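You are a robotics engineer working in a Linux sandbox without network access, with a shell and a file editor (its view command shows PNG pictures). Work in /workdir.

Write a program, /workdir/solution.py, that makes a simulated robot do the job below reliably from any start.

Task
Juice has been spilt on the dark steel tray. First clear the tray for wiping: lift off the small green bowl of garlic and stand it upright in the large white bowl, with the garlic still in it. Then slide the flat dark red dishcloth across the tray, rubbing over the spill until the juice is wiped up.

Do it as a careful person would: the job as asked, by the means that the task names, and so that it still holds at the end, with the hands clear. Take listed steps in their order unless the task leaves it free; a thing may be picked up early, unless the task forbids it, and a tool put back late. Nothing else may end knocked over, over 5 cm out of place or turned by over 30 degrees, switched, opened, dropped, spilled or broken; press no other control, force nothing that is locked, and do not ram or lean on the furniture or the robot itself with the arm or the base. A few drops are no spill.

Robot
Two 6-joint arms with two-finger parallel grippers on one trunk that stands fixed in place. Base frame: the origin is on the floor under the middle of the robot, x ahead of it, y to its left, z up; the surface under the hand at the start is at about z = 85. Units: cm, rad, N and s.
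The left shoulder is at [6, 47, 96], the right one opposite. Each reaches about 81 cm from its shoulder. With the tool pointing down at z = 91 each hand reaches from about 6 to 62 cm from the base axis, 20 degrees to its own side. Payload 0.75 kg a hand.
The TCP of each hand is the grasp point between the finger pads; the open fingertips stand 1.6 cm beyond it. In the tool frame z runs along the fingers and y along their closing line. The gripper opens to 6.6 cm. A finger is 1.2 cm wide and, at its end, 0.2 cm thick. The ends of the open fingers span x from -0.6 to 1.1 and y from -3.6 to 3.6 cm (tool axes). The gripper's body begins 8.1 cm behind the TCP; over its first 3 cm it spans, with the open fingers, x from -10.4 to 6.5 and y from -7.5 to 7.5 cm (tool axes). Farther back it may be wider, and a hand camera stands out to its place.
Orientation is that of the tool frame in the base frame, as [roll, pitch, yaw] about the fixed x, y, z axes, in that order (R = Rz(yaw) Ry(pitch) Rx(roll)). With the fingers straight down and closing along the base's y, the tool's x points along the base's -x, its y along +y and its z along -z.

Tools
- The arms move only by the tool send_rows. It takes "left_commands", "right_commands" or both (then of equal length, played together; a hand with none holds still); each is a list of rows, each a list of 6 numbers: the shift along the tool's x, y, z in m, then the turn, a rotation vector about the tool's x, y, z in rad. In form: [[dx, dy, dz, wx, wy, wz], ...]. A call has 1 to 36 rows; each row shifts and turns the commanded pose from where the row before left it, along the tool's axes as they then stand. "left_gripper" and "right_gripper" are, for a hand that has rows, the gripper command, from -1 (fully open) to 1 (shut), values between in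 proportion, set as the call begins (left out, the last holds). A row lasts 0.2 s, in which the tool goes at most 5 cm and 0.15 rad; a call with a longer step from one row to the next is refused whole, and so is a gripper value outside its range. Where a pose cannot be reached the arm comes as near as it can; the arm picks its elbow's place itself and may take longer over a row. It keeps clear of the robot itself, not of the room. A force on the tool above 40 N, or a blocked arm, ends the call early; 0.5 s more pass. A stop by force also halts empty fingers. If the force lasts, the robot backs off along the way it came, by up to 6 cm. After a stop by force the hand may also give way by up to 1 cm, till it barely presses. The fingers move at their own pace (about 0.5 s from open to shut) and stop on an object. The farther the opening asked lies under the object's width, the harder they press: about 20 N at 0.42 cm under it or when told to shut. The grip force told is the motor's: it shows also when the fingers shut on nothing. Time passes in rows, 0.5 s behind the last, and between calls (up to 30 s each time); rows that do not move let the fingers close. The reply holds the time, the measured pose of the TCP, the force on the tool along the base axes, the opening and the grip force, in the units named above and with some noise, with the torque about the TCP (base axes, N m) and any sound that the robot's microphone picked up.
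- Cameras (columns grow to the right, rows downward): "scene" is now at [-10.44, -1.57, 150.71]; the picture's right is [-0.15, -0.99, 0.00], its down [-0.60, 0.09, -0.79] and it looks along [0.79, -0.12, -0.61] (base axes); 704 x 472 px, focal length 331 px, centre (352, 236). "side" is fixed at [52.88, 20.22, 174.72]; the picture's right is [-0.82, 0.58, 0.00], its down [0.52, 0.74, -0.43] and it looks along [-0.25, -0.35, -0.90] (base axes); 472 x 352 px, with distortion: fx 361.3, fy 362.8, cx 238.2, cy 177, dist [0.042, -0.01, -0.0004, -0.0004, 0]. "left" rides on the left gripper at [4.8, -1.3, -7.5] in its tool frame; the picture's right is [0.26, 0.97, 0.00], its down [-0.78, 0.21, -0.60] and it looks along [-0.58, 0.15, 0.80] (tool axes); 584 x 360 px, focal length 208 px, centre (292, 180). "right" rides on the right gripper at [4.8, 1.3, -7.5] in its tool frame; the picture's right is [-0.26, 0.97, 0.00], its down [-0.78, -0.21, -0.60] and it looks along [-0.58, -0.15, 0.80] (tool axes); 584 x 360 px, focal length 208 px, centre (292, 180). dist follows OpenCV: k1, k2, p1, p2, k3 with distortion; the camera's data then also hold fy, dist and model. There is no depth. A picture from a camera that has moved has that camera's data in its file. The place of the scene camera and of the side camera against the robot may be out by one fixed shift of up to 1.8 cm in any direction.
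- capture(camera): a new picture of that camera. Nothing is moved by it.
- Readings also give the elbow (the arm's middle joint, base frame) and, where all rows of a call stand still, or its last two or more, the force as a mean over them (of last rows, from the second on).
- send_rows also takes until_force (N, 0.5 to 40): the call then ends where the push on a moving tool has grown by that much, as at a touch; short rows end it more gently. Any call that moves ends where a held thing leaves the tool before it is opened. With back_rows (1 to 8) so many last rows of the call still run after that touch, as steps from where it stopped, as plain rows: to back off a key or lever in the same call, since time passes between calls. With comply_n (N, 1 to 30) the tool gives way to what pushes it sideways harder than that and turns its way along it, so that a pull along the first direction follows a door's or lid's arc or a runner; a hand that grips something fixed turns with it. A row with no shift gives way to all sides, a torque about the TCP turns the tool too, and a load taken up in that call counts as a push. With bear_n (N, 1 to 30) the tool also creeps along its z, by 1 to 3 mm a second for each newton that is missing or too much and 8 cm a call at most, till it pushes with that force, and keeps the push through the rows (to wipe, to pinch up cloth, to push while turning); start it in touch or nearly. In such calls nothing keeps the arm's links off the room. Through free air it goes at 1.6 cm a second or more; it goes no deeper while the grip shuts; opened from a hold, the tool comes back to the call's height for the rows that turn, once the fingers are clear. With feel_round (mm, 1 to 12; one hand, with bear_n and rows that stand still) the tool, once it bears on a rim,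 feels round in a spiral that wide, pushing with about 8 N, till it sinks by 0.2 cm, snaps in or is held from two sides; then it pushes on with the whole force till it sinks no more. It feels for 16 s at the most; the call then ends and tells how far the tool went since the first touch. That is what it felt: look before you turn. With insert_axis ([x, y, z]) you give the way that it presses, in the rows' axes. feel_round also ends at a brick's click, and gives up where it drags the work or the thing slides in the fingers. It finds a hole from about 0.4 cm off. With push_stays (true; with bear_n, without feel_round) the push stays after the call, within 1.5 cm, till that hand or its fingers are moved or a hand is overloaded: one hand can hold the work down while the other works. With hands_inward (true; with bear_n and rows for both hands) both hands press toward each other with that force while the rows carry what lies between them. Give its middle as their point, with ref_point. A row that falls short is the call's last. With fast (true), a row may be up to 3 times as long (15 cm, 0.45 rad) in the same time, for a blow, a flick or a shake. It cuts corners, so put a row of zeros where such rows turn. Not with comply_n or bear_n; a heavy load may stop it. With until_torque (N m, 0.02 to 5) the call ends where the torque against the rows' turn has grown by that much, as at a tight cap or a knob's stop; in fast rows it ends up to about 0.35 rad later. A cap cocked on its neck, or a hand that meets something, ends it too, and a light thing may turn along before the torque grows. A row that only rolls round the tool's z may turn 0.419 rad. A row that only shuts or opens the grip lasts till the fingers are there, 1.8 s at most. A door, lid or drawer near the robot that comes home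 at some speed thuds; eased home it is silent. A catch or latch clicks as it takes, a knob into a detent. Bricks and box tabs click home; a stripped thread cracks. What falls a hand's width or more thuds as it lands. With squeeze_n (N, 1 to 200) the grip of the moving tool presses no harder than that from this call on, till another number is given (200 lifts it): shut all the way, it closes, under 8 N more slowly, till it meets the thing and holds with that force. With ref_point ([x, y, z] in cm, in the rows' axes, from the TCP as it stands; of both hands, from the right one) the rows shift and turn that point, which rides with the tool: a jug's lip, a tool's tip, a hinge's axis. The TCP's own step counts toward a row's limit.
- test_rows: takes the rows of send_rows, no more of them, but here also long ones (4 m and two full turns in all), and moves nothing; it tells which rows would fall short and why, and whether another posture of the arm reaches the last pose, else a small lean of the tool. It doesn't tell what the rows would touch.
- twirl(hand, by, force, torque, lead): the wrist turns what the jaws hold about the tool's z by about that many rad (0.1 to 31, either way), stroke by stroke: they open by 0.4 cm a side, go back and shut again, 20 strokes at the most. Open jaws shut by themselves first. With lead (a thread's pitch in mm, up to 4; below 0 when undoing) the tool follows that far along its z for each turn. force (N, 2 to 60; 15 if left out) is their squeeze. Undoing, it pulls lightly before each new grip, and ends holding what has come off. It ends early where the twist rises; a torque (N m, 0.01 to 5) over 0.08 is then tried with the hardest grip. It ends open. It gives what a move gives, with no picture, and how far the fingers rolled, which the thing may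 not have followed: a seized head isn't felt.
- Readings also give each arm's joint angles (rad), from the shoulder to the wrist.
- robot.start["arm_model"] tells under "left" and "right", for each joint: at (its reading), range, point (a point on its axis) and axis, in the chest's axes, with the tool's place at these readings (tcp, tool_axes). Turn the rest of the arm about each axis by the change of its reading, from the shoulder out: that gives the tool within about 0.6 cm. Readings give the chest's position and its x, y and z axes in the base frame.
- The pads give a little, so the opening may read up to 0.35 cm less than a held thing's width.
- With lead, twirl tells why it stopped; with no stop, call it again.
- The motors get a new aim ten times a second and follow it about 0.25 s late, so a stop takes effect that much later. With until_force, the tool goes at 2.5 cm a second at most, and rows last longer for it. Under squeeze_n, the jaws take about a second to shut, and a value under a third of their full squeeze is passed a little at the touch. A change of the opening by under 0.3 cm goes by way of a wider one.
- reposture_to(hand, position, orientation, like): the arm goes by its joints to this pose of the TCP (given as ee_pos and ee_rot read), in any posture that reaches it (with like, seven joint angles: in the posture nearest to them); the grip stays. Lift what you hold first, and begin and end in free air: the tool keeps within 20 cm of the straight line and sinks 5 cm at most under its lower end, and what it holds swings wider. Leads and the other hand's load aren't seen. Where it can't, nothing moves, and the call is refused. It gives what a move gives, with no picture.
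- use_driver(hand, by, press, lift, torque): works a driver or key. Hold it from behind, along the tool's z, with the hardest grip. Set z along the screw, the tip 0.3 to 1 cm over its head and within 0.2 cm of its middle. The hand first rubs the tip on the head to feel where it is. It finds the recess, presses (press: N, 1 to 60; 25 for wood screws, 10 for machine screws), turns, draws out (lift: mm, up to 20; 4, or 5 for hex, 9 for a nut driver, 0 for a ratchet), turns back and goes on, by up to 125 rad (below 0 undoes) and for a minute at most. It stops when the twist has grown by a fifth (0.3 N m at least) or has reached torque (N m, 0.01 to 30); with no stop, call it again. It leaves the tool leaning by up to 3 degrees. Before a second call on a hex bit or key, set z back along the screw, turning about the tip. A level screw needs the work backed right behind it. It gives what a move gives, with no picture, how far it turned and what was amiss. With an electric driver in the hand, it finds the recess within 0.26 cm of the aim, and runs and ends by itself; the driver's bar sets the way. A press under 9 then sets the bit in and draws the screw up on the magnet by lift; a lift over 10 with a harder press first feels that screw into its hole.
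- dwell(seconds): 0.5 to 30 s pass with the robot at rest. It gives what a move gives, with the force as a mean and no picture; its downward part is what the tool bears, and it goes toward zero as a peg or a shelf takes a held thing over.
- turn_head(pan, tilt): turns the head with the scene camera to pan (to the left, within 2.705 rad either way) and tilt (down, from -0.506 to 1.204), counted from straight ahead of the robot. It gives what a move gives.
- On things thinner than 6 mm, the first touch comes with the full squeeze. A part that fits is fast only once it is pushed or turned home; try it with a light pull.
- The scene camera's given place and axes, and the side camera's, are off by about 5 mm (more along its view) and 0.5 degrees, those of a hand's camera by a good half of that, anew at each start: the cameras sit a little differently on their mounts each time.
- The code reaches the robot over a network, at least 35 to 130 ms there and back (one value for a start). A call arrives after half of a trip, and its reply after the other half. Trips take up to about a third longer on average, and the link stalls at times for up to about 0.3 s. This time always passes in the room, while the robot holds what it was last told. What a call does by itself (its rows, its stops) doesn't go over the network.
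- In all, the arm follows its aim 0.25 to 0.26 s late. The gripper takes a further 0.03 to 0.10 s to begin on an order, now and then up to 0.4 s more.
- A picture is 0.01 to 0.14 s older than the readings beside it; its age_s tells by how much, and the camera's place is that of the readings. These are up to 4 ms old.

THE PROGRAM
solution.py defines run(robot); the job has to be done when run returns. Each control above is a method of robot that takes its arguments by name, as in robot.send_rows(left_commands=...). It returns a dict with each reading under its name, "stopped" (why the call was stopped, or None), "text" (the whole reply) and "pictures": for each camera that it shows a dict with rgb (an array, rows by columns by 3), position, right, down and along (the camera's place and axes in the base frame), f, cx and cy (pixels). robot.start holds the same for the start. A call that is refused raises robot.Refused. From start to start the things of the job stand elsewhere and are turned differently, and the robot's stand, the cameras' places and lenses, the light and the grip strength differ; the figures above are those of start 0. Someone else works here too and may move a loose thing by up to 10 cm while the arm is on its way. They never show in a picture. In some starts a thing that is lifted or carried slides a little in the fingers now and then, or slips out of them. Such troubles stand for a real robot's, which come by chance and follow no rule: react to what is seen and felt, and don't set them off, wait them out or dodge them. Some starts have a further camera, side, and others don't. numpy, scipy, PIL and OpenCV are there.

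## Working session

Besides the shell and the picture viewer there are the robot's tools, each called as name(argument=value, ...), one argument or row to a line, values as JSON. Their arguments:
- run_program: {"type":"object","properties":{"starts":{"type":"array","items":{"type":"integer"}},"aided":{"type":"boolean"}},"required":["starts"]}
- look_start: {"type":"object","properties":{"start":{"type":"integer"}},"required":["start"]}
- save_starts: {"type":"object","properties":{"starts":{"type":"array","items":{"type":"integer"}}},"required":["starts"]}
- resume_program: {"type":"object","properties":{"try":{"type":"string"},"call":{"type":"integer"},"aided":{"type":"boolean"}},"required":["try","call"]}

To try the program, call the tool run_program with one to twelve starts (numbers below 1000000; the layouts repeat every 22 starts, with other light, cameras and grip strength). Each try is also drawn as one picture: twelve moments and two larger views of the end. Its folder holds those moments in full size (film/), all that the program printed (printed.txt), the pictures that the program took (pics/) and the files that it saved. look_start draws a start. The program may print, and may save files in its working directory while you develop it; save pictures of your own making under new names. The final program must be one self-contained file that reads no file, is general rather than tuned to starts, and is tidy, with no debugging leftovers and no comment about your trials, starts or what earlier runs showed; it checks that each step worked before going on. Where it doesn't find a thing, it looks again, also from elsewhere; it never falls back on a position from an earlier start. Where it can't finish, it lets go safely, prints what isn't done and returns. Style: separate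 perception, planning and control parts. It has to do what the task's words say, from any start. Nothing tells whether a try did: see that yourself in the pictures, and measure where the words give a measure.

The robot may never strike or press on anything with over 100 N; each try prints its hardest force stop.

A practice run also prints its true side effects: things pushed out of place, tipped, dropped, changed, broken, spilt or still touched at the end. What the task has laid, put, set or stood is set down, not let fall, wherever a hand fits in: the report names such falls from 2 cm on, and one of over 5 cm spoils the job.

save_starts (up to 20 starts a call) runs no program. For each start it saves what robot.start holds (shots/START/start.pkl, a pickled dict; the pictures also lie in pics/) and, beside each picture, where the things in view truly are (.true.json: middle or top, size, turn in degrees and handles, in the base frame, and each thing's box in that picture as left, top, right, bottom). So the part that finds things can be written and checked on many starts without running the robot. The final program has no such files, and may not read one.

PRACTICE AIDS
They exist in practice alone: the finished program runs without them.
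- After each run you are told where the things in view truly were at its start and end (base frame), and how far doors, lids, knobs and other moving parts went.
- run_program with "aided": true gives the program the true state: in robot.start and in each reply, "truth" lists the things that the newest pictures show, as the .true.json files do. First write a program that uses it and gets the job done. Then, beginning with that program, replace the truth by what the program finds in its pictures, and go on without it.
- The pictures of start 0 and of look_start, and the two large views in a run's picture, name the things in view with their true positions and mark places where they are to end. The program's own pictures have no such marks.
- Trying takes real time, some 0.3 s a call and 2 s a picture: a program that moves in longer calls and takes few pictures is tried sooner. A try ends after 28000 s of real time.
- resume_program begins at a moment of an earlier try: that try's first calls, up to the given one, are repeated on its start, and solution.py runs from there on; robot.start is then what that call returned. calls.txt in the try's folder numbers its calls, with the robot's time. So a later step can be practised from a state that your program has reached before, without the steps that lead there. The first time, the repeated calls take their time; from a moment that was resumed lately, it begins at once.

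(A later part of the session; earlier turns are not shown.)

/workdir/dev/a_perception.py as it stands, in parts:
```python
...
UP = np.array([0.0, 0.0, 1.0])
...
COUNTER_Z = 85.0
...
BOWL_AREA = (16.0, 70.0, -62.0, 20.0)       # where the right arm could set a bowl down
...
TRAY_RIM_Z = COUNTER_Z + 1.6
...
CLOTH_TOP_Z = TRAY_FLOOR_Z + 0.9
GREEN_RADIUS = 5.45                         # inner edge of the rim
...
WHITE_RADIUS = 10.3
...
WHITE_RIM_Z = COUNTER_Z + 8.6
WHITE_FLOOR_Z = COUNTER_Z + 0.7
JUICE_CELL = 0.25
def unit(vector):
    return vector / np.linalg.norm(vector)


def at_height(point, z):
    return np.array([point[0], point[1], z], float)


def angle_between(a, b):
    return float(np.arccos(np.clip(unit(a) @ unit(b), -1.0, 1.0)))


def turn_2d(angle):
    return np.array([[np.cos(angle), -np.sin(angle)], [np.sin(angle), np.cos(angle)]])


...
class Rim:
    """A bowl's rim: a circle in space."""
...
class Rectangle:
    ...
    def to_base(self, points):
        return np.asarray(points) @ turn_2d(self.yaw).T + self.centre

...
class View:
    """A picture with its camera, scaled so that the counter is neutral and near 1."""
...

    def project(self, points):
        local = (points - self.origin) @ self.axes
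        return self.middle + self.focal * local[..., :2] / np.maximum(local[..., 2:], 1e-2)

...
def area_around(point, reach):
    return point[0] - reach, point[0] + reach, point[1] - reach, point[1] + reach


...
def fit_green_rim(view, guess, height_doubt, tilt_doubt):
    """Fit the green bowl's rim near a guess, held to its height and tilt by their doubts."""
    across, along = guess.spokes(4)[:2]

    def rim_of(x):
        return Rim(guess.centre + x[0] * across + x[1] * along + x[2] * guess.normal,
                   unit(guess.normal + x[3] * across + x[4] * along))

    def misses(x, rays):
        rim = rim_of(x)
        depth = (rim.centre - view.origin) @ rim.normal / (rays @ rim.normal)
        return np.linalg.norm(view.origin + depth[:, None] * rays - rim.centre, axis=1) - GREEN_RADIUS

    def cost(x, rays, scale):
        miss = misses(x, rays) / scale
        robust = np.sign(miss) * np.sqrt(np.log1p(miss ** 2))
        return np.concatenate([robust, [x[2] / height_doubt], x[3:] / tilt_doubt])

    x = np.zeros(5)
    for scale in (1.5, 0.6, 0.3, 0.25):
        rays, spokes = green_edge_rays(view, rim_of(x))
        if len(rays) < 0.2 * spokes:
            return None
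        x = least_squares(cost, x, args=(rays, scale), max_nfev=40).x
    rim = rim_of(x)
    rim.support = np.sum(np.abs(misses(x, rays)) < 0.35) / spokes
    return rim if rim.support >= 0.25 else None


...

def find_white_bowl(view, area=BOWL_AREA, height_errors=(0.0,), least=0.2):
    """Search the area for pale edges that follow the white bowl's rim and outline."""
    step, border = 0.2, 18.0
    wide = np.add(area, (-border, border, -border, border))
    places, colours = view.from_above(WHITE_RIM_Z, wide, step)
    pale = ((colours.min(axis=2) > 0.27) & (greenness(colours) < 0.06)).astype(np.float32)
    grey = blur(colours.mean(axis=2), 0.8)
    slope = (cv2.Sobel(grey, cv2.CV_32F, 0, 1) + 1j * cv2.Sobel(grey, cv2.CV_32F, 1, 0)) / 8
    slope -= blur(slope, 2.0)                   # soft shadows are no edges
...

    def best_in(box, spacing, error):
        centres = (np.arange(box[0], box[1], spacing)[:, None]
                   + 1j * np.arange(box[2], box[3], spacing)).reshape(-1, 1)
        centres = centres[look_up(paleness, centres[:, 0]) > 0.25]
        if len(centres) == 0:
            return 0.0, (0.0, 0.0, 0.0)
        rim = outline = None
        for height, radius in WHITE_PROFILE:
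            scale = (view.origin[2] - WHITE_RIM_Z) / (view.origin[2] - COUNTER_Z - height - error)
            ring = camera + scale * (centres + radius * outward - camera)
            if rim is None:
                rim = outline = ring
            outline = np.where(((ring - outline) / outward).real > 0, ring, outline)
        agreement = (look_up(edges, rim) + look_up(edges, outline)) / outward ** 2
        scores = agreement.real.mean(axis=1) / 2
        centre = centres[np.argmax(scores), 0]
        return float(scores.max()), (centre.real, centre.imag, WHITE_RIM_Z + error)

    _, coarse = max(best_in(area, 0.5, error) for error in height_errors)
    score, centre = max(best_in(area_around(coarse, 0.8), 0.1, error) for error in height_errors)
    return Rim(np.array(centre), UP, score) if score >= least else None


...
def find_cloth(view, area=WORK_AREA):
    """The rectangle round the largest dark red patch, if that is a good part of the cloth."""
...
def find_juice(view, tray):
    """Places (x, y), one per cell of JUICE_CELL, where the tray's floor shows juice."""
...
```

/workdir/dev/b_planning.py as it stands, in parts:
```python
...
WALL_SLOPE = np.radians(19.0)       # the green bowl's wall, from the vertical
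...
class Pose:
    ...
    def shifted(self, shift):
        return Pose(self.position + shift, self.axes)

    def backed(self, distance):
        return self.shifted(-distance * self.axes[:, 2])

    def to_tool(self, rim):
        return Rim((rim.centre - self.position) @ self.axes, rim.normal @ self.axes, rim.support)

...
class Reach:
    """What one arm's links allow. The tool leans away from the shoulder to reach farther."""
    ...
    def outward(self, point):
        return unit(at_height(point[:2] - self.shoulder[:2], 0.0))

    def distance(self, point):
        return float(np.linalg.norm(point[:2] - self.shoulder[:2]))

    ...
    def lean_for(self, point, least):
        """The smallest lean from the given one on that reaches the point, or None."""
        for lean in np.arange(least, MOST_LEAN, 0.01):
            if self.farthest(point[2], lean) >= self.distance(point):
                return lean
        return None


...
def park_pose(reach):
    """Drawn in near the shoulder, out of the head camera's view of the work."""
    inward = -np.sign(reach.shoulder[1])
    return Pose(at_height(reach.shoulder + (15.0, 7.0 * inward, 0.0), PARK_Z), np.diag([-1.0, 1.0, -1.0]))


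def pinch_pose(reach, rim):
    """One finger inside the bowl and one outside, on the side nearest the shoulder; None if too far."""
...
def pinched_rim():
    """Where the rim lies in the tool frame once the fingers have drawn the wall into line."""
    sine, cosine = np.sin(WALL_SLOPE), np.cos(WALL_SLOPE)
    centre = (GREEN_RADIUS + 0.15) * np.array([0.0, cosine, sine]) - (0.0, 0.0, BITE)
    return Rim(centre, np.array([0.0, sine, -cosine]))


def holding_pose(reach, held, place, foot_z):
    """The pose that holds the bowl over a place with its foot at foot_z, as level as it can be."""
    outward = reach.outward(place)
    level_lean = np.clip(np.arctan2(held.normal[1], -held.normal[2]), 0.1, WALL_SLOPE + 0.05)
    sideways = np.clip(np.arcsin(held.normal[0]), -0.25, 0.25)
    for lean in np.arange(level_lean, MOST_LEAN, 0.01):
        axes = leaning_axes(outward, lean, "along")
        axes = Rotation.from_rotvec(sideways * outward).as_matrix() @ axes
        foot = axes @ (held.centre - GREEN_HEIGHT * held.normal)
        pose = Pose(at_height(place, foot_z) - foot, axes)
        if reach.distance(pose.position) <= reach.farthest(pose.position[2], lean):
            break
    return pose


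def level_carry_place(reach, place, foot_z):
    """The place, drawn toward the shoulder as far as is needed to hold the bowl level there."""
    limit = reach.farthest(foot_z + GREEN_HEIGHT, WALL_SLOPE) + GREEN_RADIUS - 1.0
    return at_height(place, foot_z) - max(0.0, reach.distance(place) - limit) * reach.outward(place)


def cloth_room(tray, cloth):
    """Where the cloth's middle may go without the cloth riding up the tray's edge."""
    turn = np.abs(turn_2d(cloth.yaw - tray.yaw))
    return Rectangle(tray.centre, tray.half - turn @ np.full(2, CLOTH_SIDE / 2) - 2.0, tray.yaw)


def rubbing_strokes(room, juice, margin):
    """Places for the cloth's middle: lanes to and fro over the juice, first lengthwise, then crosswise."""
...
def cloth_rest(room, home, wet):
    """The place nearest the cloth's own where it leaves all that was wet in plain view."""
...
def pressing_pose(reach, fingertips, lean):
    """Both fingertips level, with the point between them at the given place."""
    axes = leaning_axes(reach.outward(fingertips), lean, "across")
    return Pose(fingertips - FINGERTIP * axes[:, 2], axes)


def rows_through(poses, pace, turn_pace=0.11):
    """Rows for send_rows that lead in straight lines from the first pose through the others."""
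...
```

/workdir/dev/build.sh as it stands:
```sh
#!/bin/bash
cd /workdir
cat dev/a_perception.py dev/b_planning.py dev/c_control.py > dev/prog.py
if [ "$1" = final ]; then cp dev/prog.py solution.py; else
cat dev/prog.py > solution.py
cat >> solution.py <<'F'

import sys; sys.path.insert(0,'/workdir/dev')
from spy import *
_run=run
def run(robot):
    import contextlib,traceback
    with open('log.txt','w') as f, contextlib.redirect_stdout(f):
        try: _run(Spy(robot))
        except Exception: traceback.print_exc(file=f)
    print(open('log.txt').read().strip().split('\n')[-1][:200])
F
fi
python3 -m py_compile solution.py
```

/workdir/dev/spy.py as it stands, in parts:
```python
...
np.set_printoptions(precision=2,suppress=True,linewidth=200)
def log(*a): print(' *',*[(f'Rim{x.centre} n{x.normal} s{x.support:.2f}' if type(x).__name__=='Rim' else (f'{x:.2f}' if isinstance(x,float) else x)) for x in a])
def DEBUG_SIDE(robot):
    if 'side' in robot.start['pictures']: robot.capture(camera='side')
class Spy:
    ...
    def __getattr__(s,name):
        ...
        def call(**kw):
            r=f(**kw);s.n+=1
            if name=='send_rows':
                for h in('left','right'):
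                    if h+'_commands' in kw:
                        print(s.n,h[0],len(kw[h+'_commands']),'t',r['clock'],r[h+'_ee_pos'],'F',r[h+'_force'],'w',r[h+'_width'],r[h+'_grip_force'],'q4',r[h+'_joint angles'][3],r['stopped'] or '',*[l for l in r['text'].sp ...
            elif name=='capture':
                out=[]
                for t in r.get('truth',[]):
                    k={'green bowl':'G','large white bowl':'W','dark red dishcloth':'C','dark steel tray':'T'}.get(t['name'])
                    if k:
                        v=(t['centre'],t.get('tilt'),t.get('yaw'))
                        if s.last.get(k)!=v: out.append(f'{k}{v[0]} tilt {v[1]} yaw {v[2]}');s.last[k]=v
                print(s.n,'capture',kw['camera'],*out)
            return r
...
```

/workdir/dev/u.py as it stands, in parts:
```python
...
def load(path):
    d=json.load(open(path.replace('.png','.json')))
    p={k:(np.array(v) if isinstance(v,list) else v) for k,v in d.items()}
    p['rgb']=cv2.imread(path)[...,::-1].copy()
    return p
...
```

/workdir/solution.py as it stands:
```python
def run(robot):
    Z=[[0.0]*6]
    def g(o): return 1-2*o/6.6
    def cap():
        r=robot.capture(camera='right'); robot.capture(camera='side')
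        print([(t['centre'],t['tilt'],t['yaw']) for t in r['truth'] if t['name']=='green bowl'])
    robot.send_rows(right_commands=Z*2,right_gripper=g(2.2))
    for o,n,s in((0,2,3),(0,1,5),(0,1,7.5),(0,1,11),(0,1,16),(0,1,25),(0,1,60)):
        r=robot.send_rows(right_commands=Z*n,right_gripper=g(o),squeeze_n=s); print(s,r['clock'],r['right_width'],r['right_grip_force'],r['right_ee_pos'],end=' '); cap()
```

View /workdir/viz/a.png

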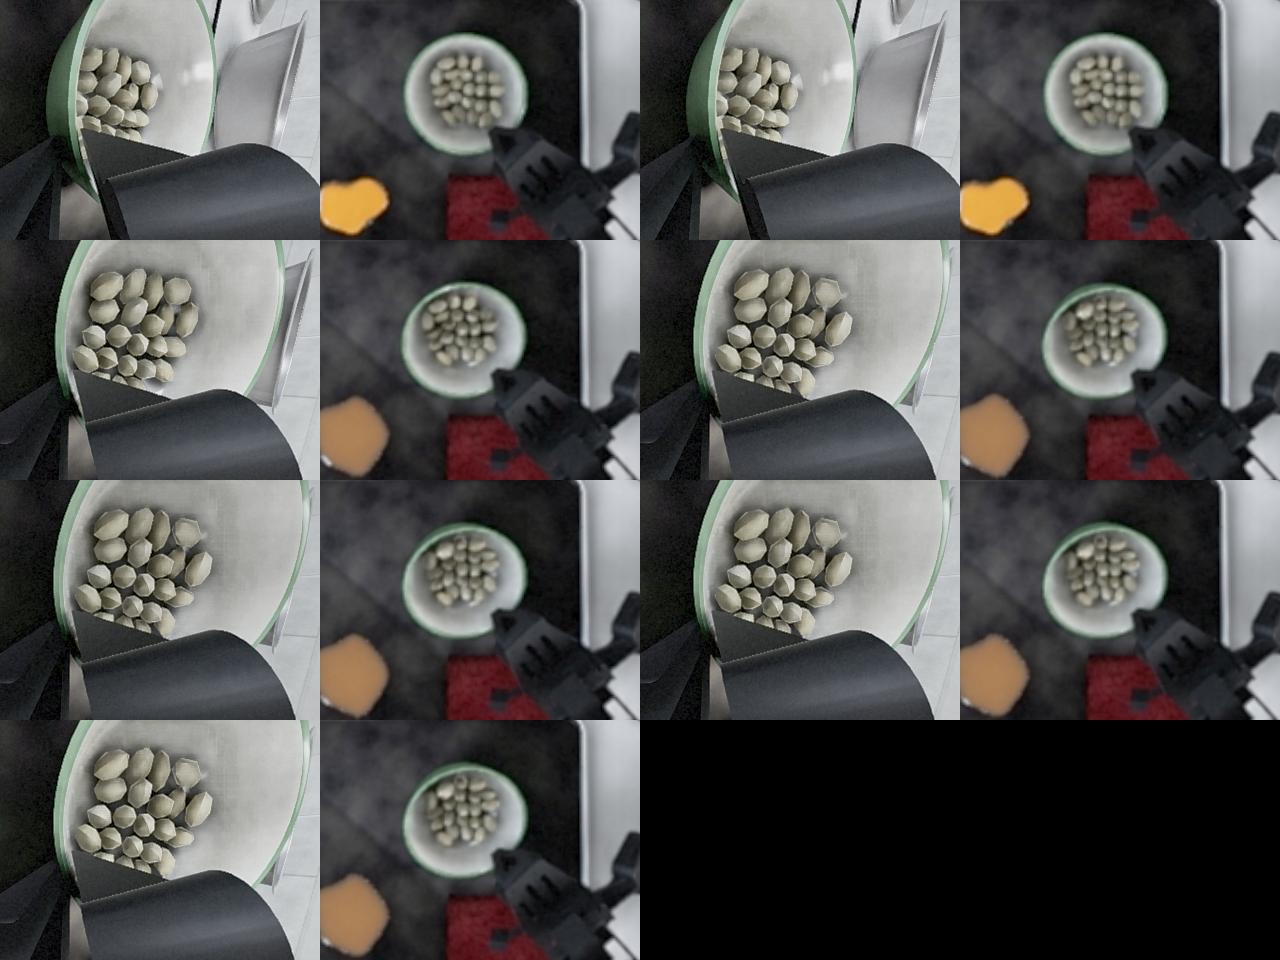

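```bash
cd /workdir && python3 - <<'E'
import pickle,numpy as np
d=pickle.load(open('shots/4/start.pkl','rb'))
for s in('left','right'): print(s,d['arm_model'][s]['range'])
E
python3 - <<'E'
import re
p='/workdir/dev/a_perception.py';s=open(p).read()
s=s.replace('''    def project(self, points):''','''    def turn_about(self, pivot, rotation):
        self.origin = pivot + rotation @ (self.origin - pivot)
        self.axes = rotation @ self.axes

    def project(self, points):''')
s=s.replace('''def turn_2d(angle):''','''def gap_2d(a, b):
    return float(np.linalg.norm(np.asarray(a)[:2] - np.asarray(b)[:2]))


def turn_2d(angle):''')
s=s.replace("return rim if rim.support >= 0.25 else None","return rim if rim.support >= 0.2 else None")
s=s.replace('''def find_white_bowl(view, area=BOWL_AREA, height_errors=(0.0,), least=0.2):''','''def find_white_bowl(view, area=BOWL_AREA, least=0.25):''')
s=s.replace("def best_in(box, spacing, error):","def best_in(box, spacing):")
s=s.replace("(view.origin[2] - COUNTER_Z - height - error)","(view.origin[2] - COUNTER_Z - height)")
s=s.replace("WHITE_RIM_Z + error)","WHITE_RIM_Z)")
s=s.replace("max(best_in(area, 0.5, error) for error in height_errors)","best_in(area, 0.5)")
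s=s.replace("max(best_in(area_around(coarse, 0.8), 0.1, error) for error in height_errors)","best_in(area_around(coarse, 0.8), 0.1)")
open(p,'w').write(s)

p='/workdir/dev/b_planning.py';s=open(p).read()
s=s.replace('''    level_lean = np.clip(np.arctan2(held.normal[1], -held.normal[2]), 0.1, WALL_SLOPE + 0.05)
''','''    level_lean = np.clip(np.arctan2(held.normal[1], -held.normal[2]) - 0.05, 0.0, WALL_SLOPE + 0.05)
''')
s=s.replace('''def cloth_room(tray, cloth):''','''def place_inside(reach, white):
    """A little beyond the white bowl's middle, which leaves the outer finger room at its rim."""
    return white.centre + 0.9 * reach.outward(white.centre)


def stands_in(green, white):
    return gap_2d(green.centre, white.centre) < WHITE_RADIUS - GREEN_RADIUS - 0.8


def cloth_room(tray, cloth):''')
open(p,'w').write(s)
E
cat > dev/c_control.py <<'E'


# --------------------------------------------------------------------------
# Control
# --------------------------------------------------------------------------

FULL_OPENING = 6.6
ROWS_PER_CALL = 36
STILL = [0.0] * 6
SQUEEZES_N = (3.0, 5.5, 7.5, 11.0, 16.0, 60.0)
PRESS_N = 4.0
ATTEMPTS = 5


class Setback(Exception):
    """A step did not work out."""


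class Arm:
    """One arm. It remembers its commanded pose (aim), which the soft joints only come near."""

    def __init__(self, robot, side):
        self.robot, self.side = robot, side
        self.reach = Reach(robot.start, side)
        self.reading = robot.start
        self.aim = self.pose
        self.twist = np.eye(3)      # how the hand is truly turned against its reading, in tool axes

    @property
    def pose(self):
        angles = self.reading[self.side + "_ee_rot"]
        return Pose(np.array(self.reading[self.side + "_ee_pos"], float),
                    Rotation.from_euler("xyz", angles).as_matrix())

    @property
    def opening(self):
        return self.reading[self.side + "_width"]

    @property
    def holds(self):
        return self.opening > 0.12 and self.reading[self.side + "_grip_force"] > 5.0

    def send(self, rows, opening=None, **options):
        """Play the rows; returns why they were stopped, or None."""
        if opening is not None:
            options[self.side + "_gripper"] = 1.0 - 2.0 * opening / FULL_OPENING
        for first in range(0, len(rows), ROWS_PER_CALL):
            options[self.side + "_commands"] = rows[first:first + ROWS_PER_CALL]
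            self.reading = self.robot.send_rows(**options)
            if self.reading["stopped"]:
                self.aim = self.pose
                return self.reading["stopped"]
        return None

    def move(self, *poses, pace=2.5, **options):
        rows = rows_through([self.aim, *poses], pace)
        self.aim = poses[-1]
        stopped = self.send(rows, **options)
        if stopped:
            raise Setback(f"the {self.side} arm's move ended early: {stopped}")

    def steer_to(self, *poses, **options):
        """Go on through the poses, allowing for how far the arm now lags its aim."""
        lag = self.aim.position - self.pose.position
        self.move(*(pose.shifted(lag) for pose in poses), **options)

    def feel_toward(self, pose, force):
        """Go slowly toward the pose until something is touched; returns whether it was."""
        rows = rows_through([self.aim, pose], 0.3)
        self.aim = pose
        return self.send(rows, until_force=force) is not None

    def set_fingers(self, opening):
        self.send([STILL] * 2, opening=opening)

    def shut_gently(self):
        """Raise the squeeze by steps, so that what is gripped turns into line without a jerk."""
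        for force in SQUEEZES_N:
            self.send([STILL], opening=0.0, squeeze_n=force)

    def look(self):
        view = View(self.robot.capture(camera=self.side)["pictures"][self.side])
        view.turn_about(self.pose.position, self.pose.axes @ self.twist @ self.pose.axes.T)
        return view

    def learn_vertical(self, seen_up):
        """Correct the hand camera by the way in which it saw something upright lean."""
        turn = Rotation.from_rotvec(np.cross(seen_up, UP) @ self.pose.axes)
        self.twist = turn.as_matrix() @ self.twist

    def park(self):
        """Rise clear of the counter, then draw in."""
        park = park_pose(self.reach)
        here = self.pose.position
        if np.linalg.norm(here - park.position) < 4.0:
            return
        height = max(COUNTER_Z + 21.0, here[2] + 2.5)
        drawn_in = max(0.0, self.reach.distance(here) - self.reach.farthest(height, 0.1))
        above = at_height(here, height) - min(drawn_in, 0.7 * (height - here[2])) * self.reach.outward(here)
        self.move(Pose(above, self.aim.axes), park, pace=3.5)


class Head:
    """The head camera, with the shift that makes it agree with the hand camera."""

    GAZES = ((-0.1, 0.85), (-0.4, 0.8), (0.25, 0.8), (-0.1, 0.6))

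    def __init__(self, robot):
        self.robot = robot
        self.shift = np.zeros(3)
        self.gaze = None

    def look(self, gaze=GAZES[0]):
        if gaze != self.gaze:
            self.robot.turn_head(pan=gaze[0], tilt=gaze[1])
            self.gaze = gaze
        return View(self.robot.capture(camera="scene")["pictures"]["scene"], self.shift)

    def search(self, name, finder, view=None):
        """Find a thing in the given view, or else in new ones from other head positions."""
        found = finder(view) if view is not None else None
        for gaze in self.GAZES:
            if found is None:
                found = finder(self.look(gaze))
        if found is None:
            raise Setback(f"{name} is not to be seen")
        return found


class Job:
    def __init__(self, robot):
        self.robot = robot
        self.left, self.right = Arm(robot, "left"), Arm(robot, "right")
        self.head = Head(robot)

    # The green bowl

    def clear_tray(self):
        for _ in range(ATTEMPTS):
            self.left.park()
            self.right.park()
            view = self.head.look()
            DEBUG_SIDE(self.robot)
            green = self.head.search("the green bowl", find_green_bowl, view)
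            white = self.head.search("the white bowl", find_white_bowl, view)
            log("scene", green, white)
            if stands_in(green, white):
                return
            try:
                self.move_bowl(green, white)
            except Setback as setback:
                print(f"Trying again: {setback}.")
                self.right.look()
                self.head.look()
                DEBUG_SIDE(self.robot)
                if self.right.holds:
                    raise
                self.right.set_fingers(2.0)
                self.right.move(self.right.aim.backed(8.0).shifted(2.0 * UP), pace=1.5)

    def move_bowl(self, green, white):
        arm = self.right
        pinched = self.pinch_bowl(arm, green)
        shift = at_height(pinched.centre - green.centre, 0.0)
        self.head.shift = self.head.shift + shift
        white.centre = white.centre + shift
        log("shift", self.head.shift)
        held = self.lift_bowl(arm, pinched)
        held, place = self.carry_over(arm, held, white)
        self.set_bowl_down(arm, held, place, WHITE_FLOOR_Z)

    def pinch_bowl(self, arm, rim):
        """Close in on the rim by sight and shut the fingers on it; returns where the rim stood."""
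        for back in (11.0, 4.0, 0.0):
            pinch = pinch_pose(arm.reach, rim)
            if pinch is None:
                raise Setback("the green bowl is out of reach")
            if back > 10:
                arm.move(pinch.backed(back + 8.0), pinch.backed(back), opening=4.2, pace=3.0)
            else:
                arm.steer_to(pinch.backed(back), pace=1.2)
            seen = fit_green_rim(arm.look(), rim, 1.5, 0.1)
            log("look", back, seen, "lean", np.degrees(angle_between(pinch.axes[:, 2], -UP)))
            if seen is None or gap_2d(seen.centre, rim.centre) > (5.0 if back > 10 else 1.5):
                raise Setback("the green bowl is no longer where it was")
            if back == 4.0 and seen.tilt < 0.15:
                arm.learn_vertical(seen.normal)
            rim = Rim(seen.centre, UP)
        log("pinch error", (pinch_pose(arm.reach, rim).position - arm.pose.position) @ arm.pose.axes)
        arm.set_fingers(2.4)
        arm.shut_gently()
        if not arm.holds:
            raise Setback("the fingers shut beside the rim")
        return rim

    def check_hold(self, arm, held):
        """See how the bowl now sits in the fingers (tool frame)."""
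        seen = fit_green_rim(arm.look(), arm.pose.to_base(held), 1.5, 0.25)
        if seen is None or not arm.holds:
            raise Setback("the green bowl has left the fingers")
        log("held", arm.pose.to_tool(seen), "base", seen, "tilt", np.degrees(seen.tilt))
        return arm.pose.to_tool(seen)

    def lift_bowl(self, arm, rim):
        """Lift the bowl clear of the tray's edge and draw it in until it can be held level."""
        arm.move(arm.aim.shifted(4.5 * UP - 1.5 * arm.reach.outward(rim.centre)), pace=1.0)
        held = self.check_hold(arm, pinched_rim())
        foot_z = TRAY_RIM_Z + 2.0
        arm.steer_to(holding_pose(arm.reach, held, level_carry_place(arm.reach, rim.centre, foot_z), foot_z), pace=1.2)
        return self.check_hold(arm, held)

    def sight_white_bowl(self, arm, held, white):
        """Where the white bowl stands now, measured from the held one in the same picture."""
        view = self.head.look()
        carried = arm.pose.to_base(held)
        seen = (find_white_bowl(view, area_around(white.centre, 4.0), 0.18)
                or self.head.search("the white bowl", find_white_bowl, view))
        green = fit_green_rim(view, carried, 0.01, 0.03)
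        log("sight", seen, green)
        if green is not None and gap_2d(green.centre, carried.centre) < 3.0:
            shift = at_height(carried.centre - green.centre, 0.0)
            self.head.shift = self.head.shift + shift
            seen.centre = seen.centre + shift
        return seen

    def carry_over(self, arm, held, white):
        """Bring the bowl over the white one, looking where that stands on the way."""
        foot_z = WHITE_RIM_Z + 1.8
        white = self.sight_white_bowl(arm, held, white)
        here = arm.pose.to_base(held).centre
        way = at_height(here - white.centre, 0.0)
        gap = min(np.linalg.norm(way), WHITE_RADIUS + GREEN_RADIUS + 4.0)
        beside = level_carry_place(arm.reach, white.centre + gap * unit(way), foot_z)
        arm.steer_to(holding_pose(arm.reach, held, beside, foot_z), pace=2.0)
        for _ in range(4):
            held = self.check_hold(arm, held)
            white = self.sight_white_bowl(arm, held, white)
            place = place_inside(arm.reach, white)
            if gap_2d(arm.pose.to_base(held).centre, place) < 2.0:
                return held, place
            arm.steer_to(holding_pose(arm.reach, held, place, foot_z), pace=2.0)
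        raise Setback("the green bowl does not come over the white one")

    def set_bowl_down(self, arm, held, place, floor_z):
        """Lower the bowl until it stands, let go and draw the fingers out."""
        arm.move(holding_pose(arm.reach, held, place, floor_z + 5.0), pace=1.2)
        held = self.check_hold(arm, held)
        log("from the head", self.sight_white_bowl(arm, held, Rim(place, UP)))
        arm.steer_to(holding_pose(arm.reach, held, place, floor_z + 1.8), pace=0.6)
        arm.look()
        touched = arm.feel_toward(arm.aim.shifted(-3.2 * UP), 6.0)
        log("touched", touched)
        held = self.check_hold(arm, held)
        arm.set_fingers(1.5)
        arm.look()
        rim = arm.pose.to_base(held)
        way_out = unit(UP - arm.aim.axes[:, 2])
        arm.move(arm.aim.shifted(11.0 * way_out), pace=1.2)
        seen = fit_green_rim(arm.look(), Rim(rim.centre, UP), 1.5, 0.3)
        log("set down", seen)

    # The juice

    def wipe_tray(self):
        arm = self.left
        view = self.head.look()
        tray = self.head.search("the tray", find_tray, view)
        cloth = self.head.search("the dishcloth", find_cloth, view)
        home = cloth.centre
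        juice = wet = find_juice(view, tray)
        for margin in (2.5,):
            log("juice", len(juice) * JUICE_CELL ** 2, tray, cloth)
            room = cloth_room(tray, cloth)
            strokes = rubbing_strokes(room, wet, margin)
            self.slide_cloth(arm, cloth, [*strokes, cloth_rest(room, home, wet)])
            view = self.head.look()
            DEBUG_SIDE(self.robot)
            cloth = self.head.search("the dishcloth", find_cloth, view)
            juice = find_juice(view, tray)
        log("juice", len(juice) * JUICE_CELL ** 2)

    def slide_cloth(self, arm, cloth, places):
        """Press two fingertips on the cloth's middle, lead it through the places, and lift off."""
        middle = at_height(cloth.centre, CLOTH_TOP_Z)
        farthest = max([cloth.centre, *places], key=arm.reach.distance)
        lean = arm.reach.lean_for(at_height(farthest, CLOTH_TOP_Z + 8.0), np.radians(15.0))
        if lean is None:
            raise Setback("the dishcloth is out of reach")
        press = pressing_pose(arm.reach, middle, lean)
        arm.move(press.backed(14.0), press.backed(11.0), opening=5.0, pace=3.5)
        log("cloth", find_cloth(arm.look(), area_around(middle, 22.0)))
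        arm.move(press.backed(5.0))
        log("cloth", find_cloth(arm.look(), area_around(middle, 22.0)))
        arm.steer_to(press.backed(1.5), pace=1.0)
        arm.send([STILL] * 10, bear_n=PRESS_N)
        arm.look()
        log("pressing", arm.pose.position - press.position, np.degrees(lean))
        start = arm.aim
        arm.move(*(start.shifted(at_height(place - cloth.centre, 0.0)) for place in places),
                 pace=1.5, bear_n=PRESS_N)
        arm.look()
        arm.move(arm.aim.backed(9.0), pace=1.5)
        arm.aim = Pose(arm.pose.position + 0.8 * UP, arm.aim.axes)
        arm.park()


def run(robot):
    job = Job(robot)
    job.clear_tray()
    job.wipe_tray()
E
python3 - <<'E'
p='/workdir/dev/spy.py';s=open(p).read()
s=s.replace("""else (f'{x:.2f}' if isinstance(x,float) else x))""","""else f'Rect{x.centre} {x.half*2} {np.degrees(x.yaw):.0f}' if type(x).__name__=='Rectangle' else (f'{x:.2f}' if isinstance(x,float) else x))""")
s=s.replace("r['stopped'] or ''","(r['stopped'] or '')[:110]")
open(p,'w').write(s)
E
dev/build.sh
```

```text
left [[-3.05433, 3.05433], [-1.81514, 1.22173], [0.0, 0.0], [0.03491, 3.10669], [-3.05433, 3.05433], [-1.8326, 2.19911], [-3.05433, 3.05433]]
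right [[-3.05433, 3.05433], [-1.81514, 1.22173], [0.0, 0.0], [0.03491, 3.10669], [-3.05433, 3.05433], [-1.8326, 2.19911], [-3.05433, 3.05433]]
```

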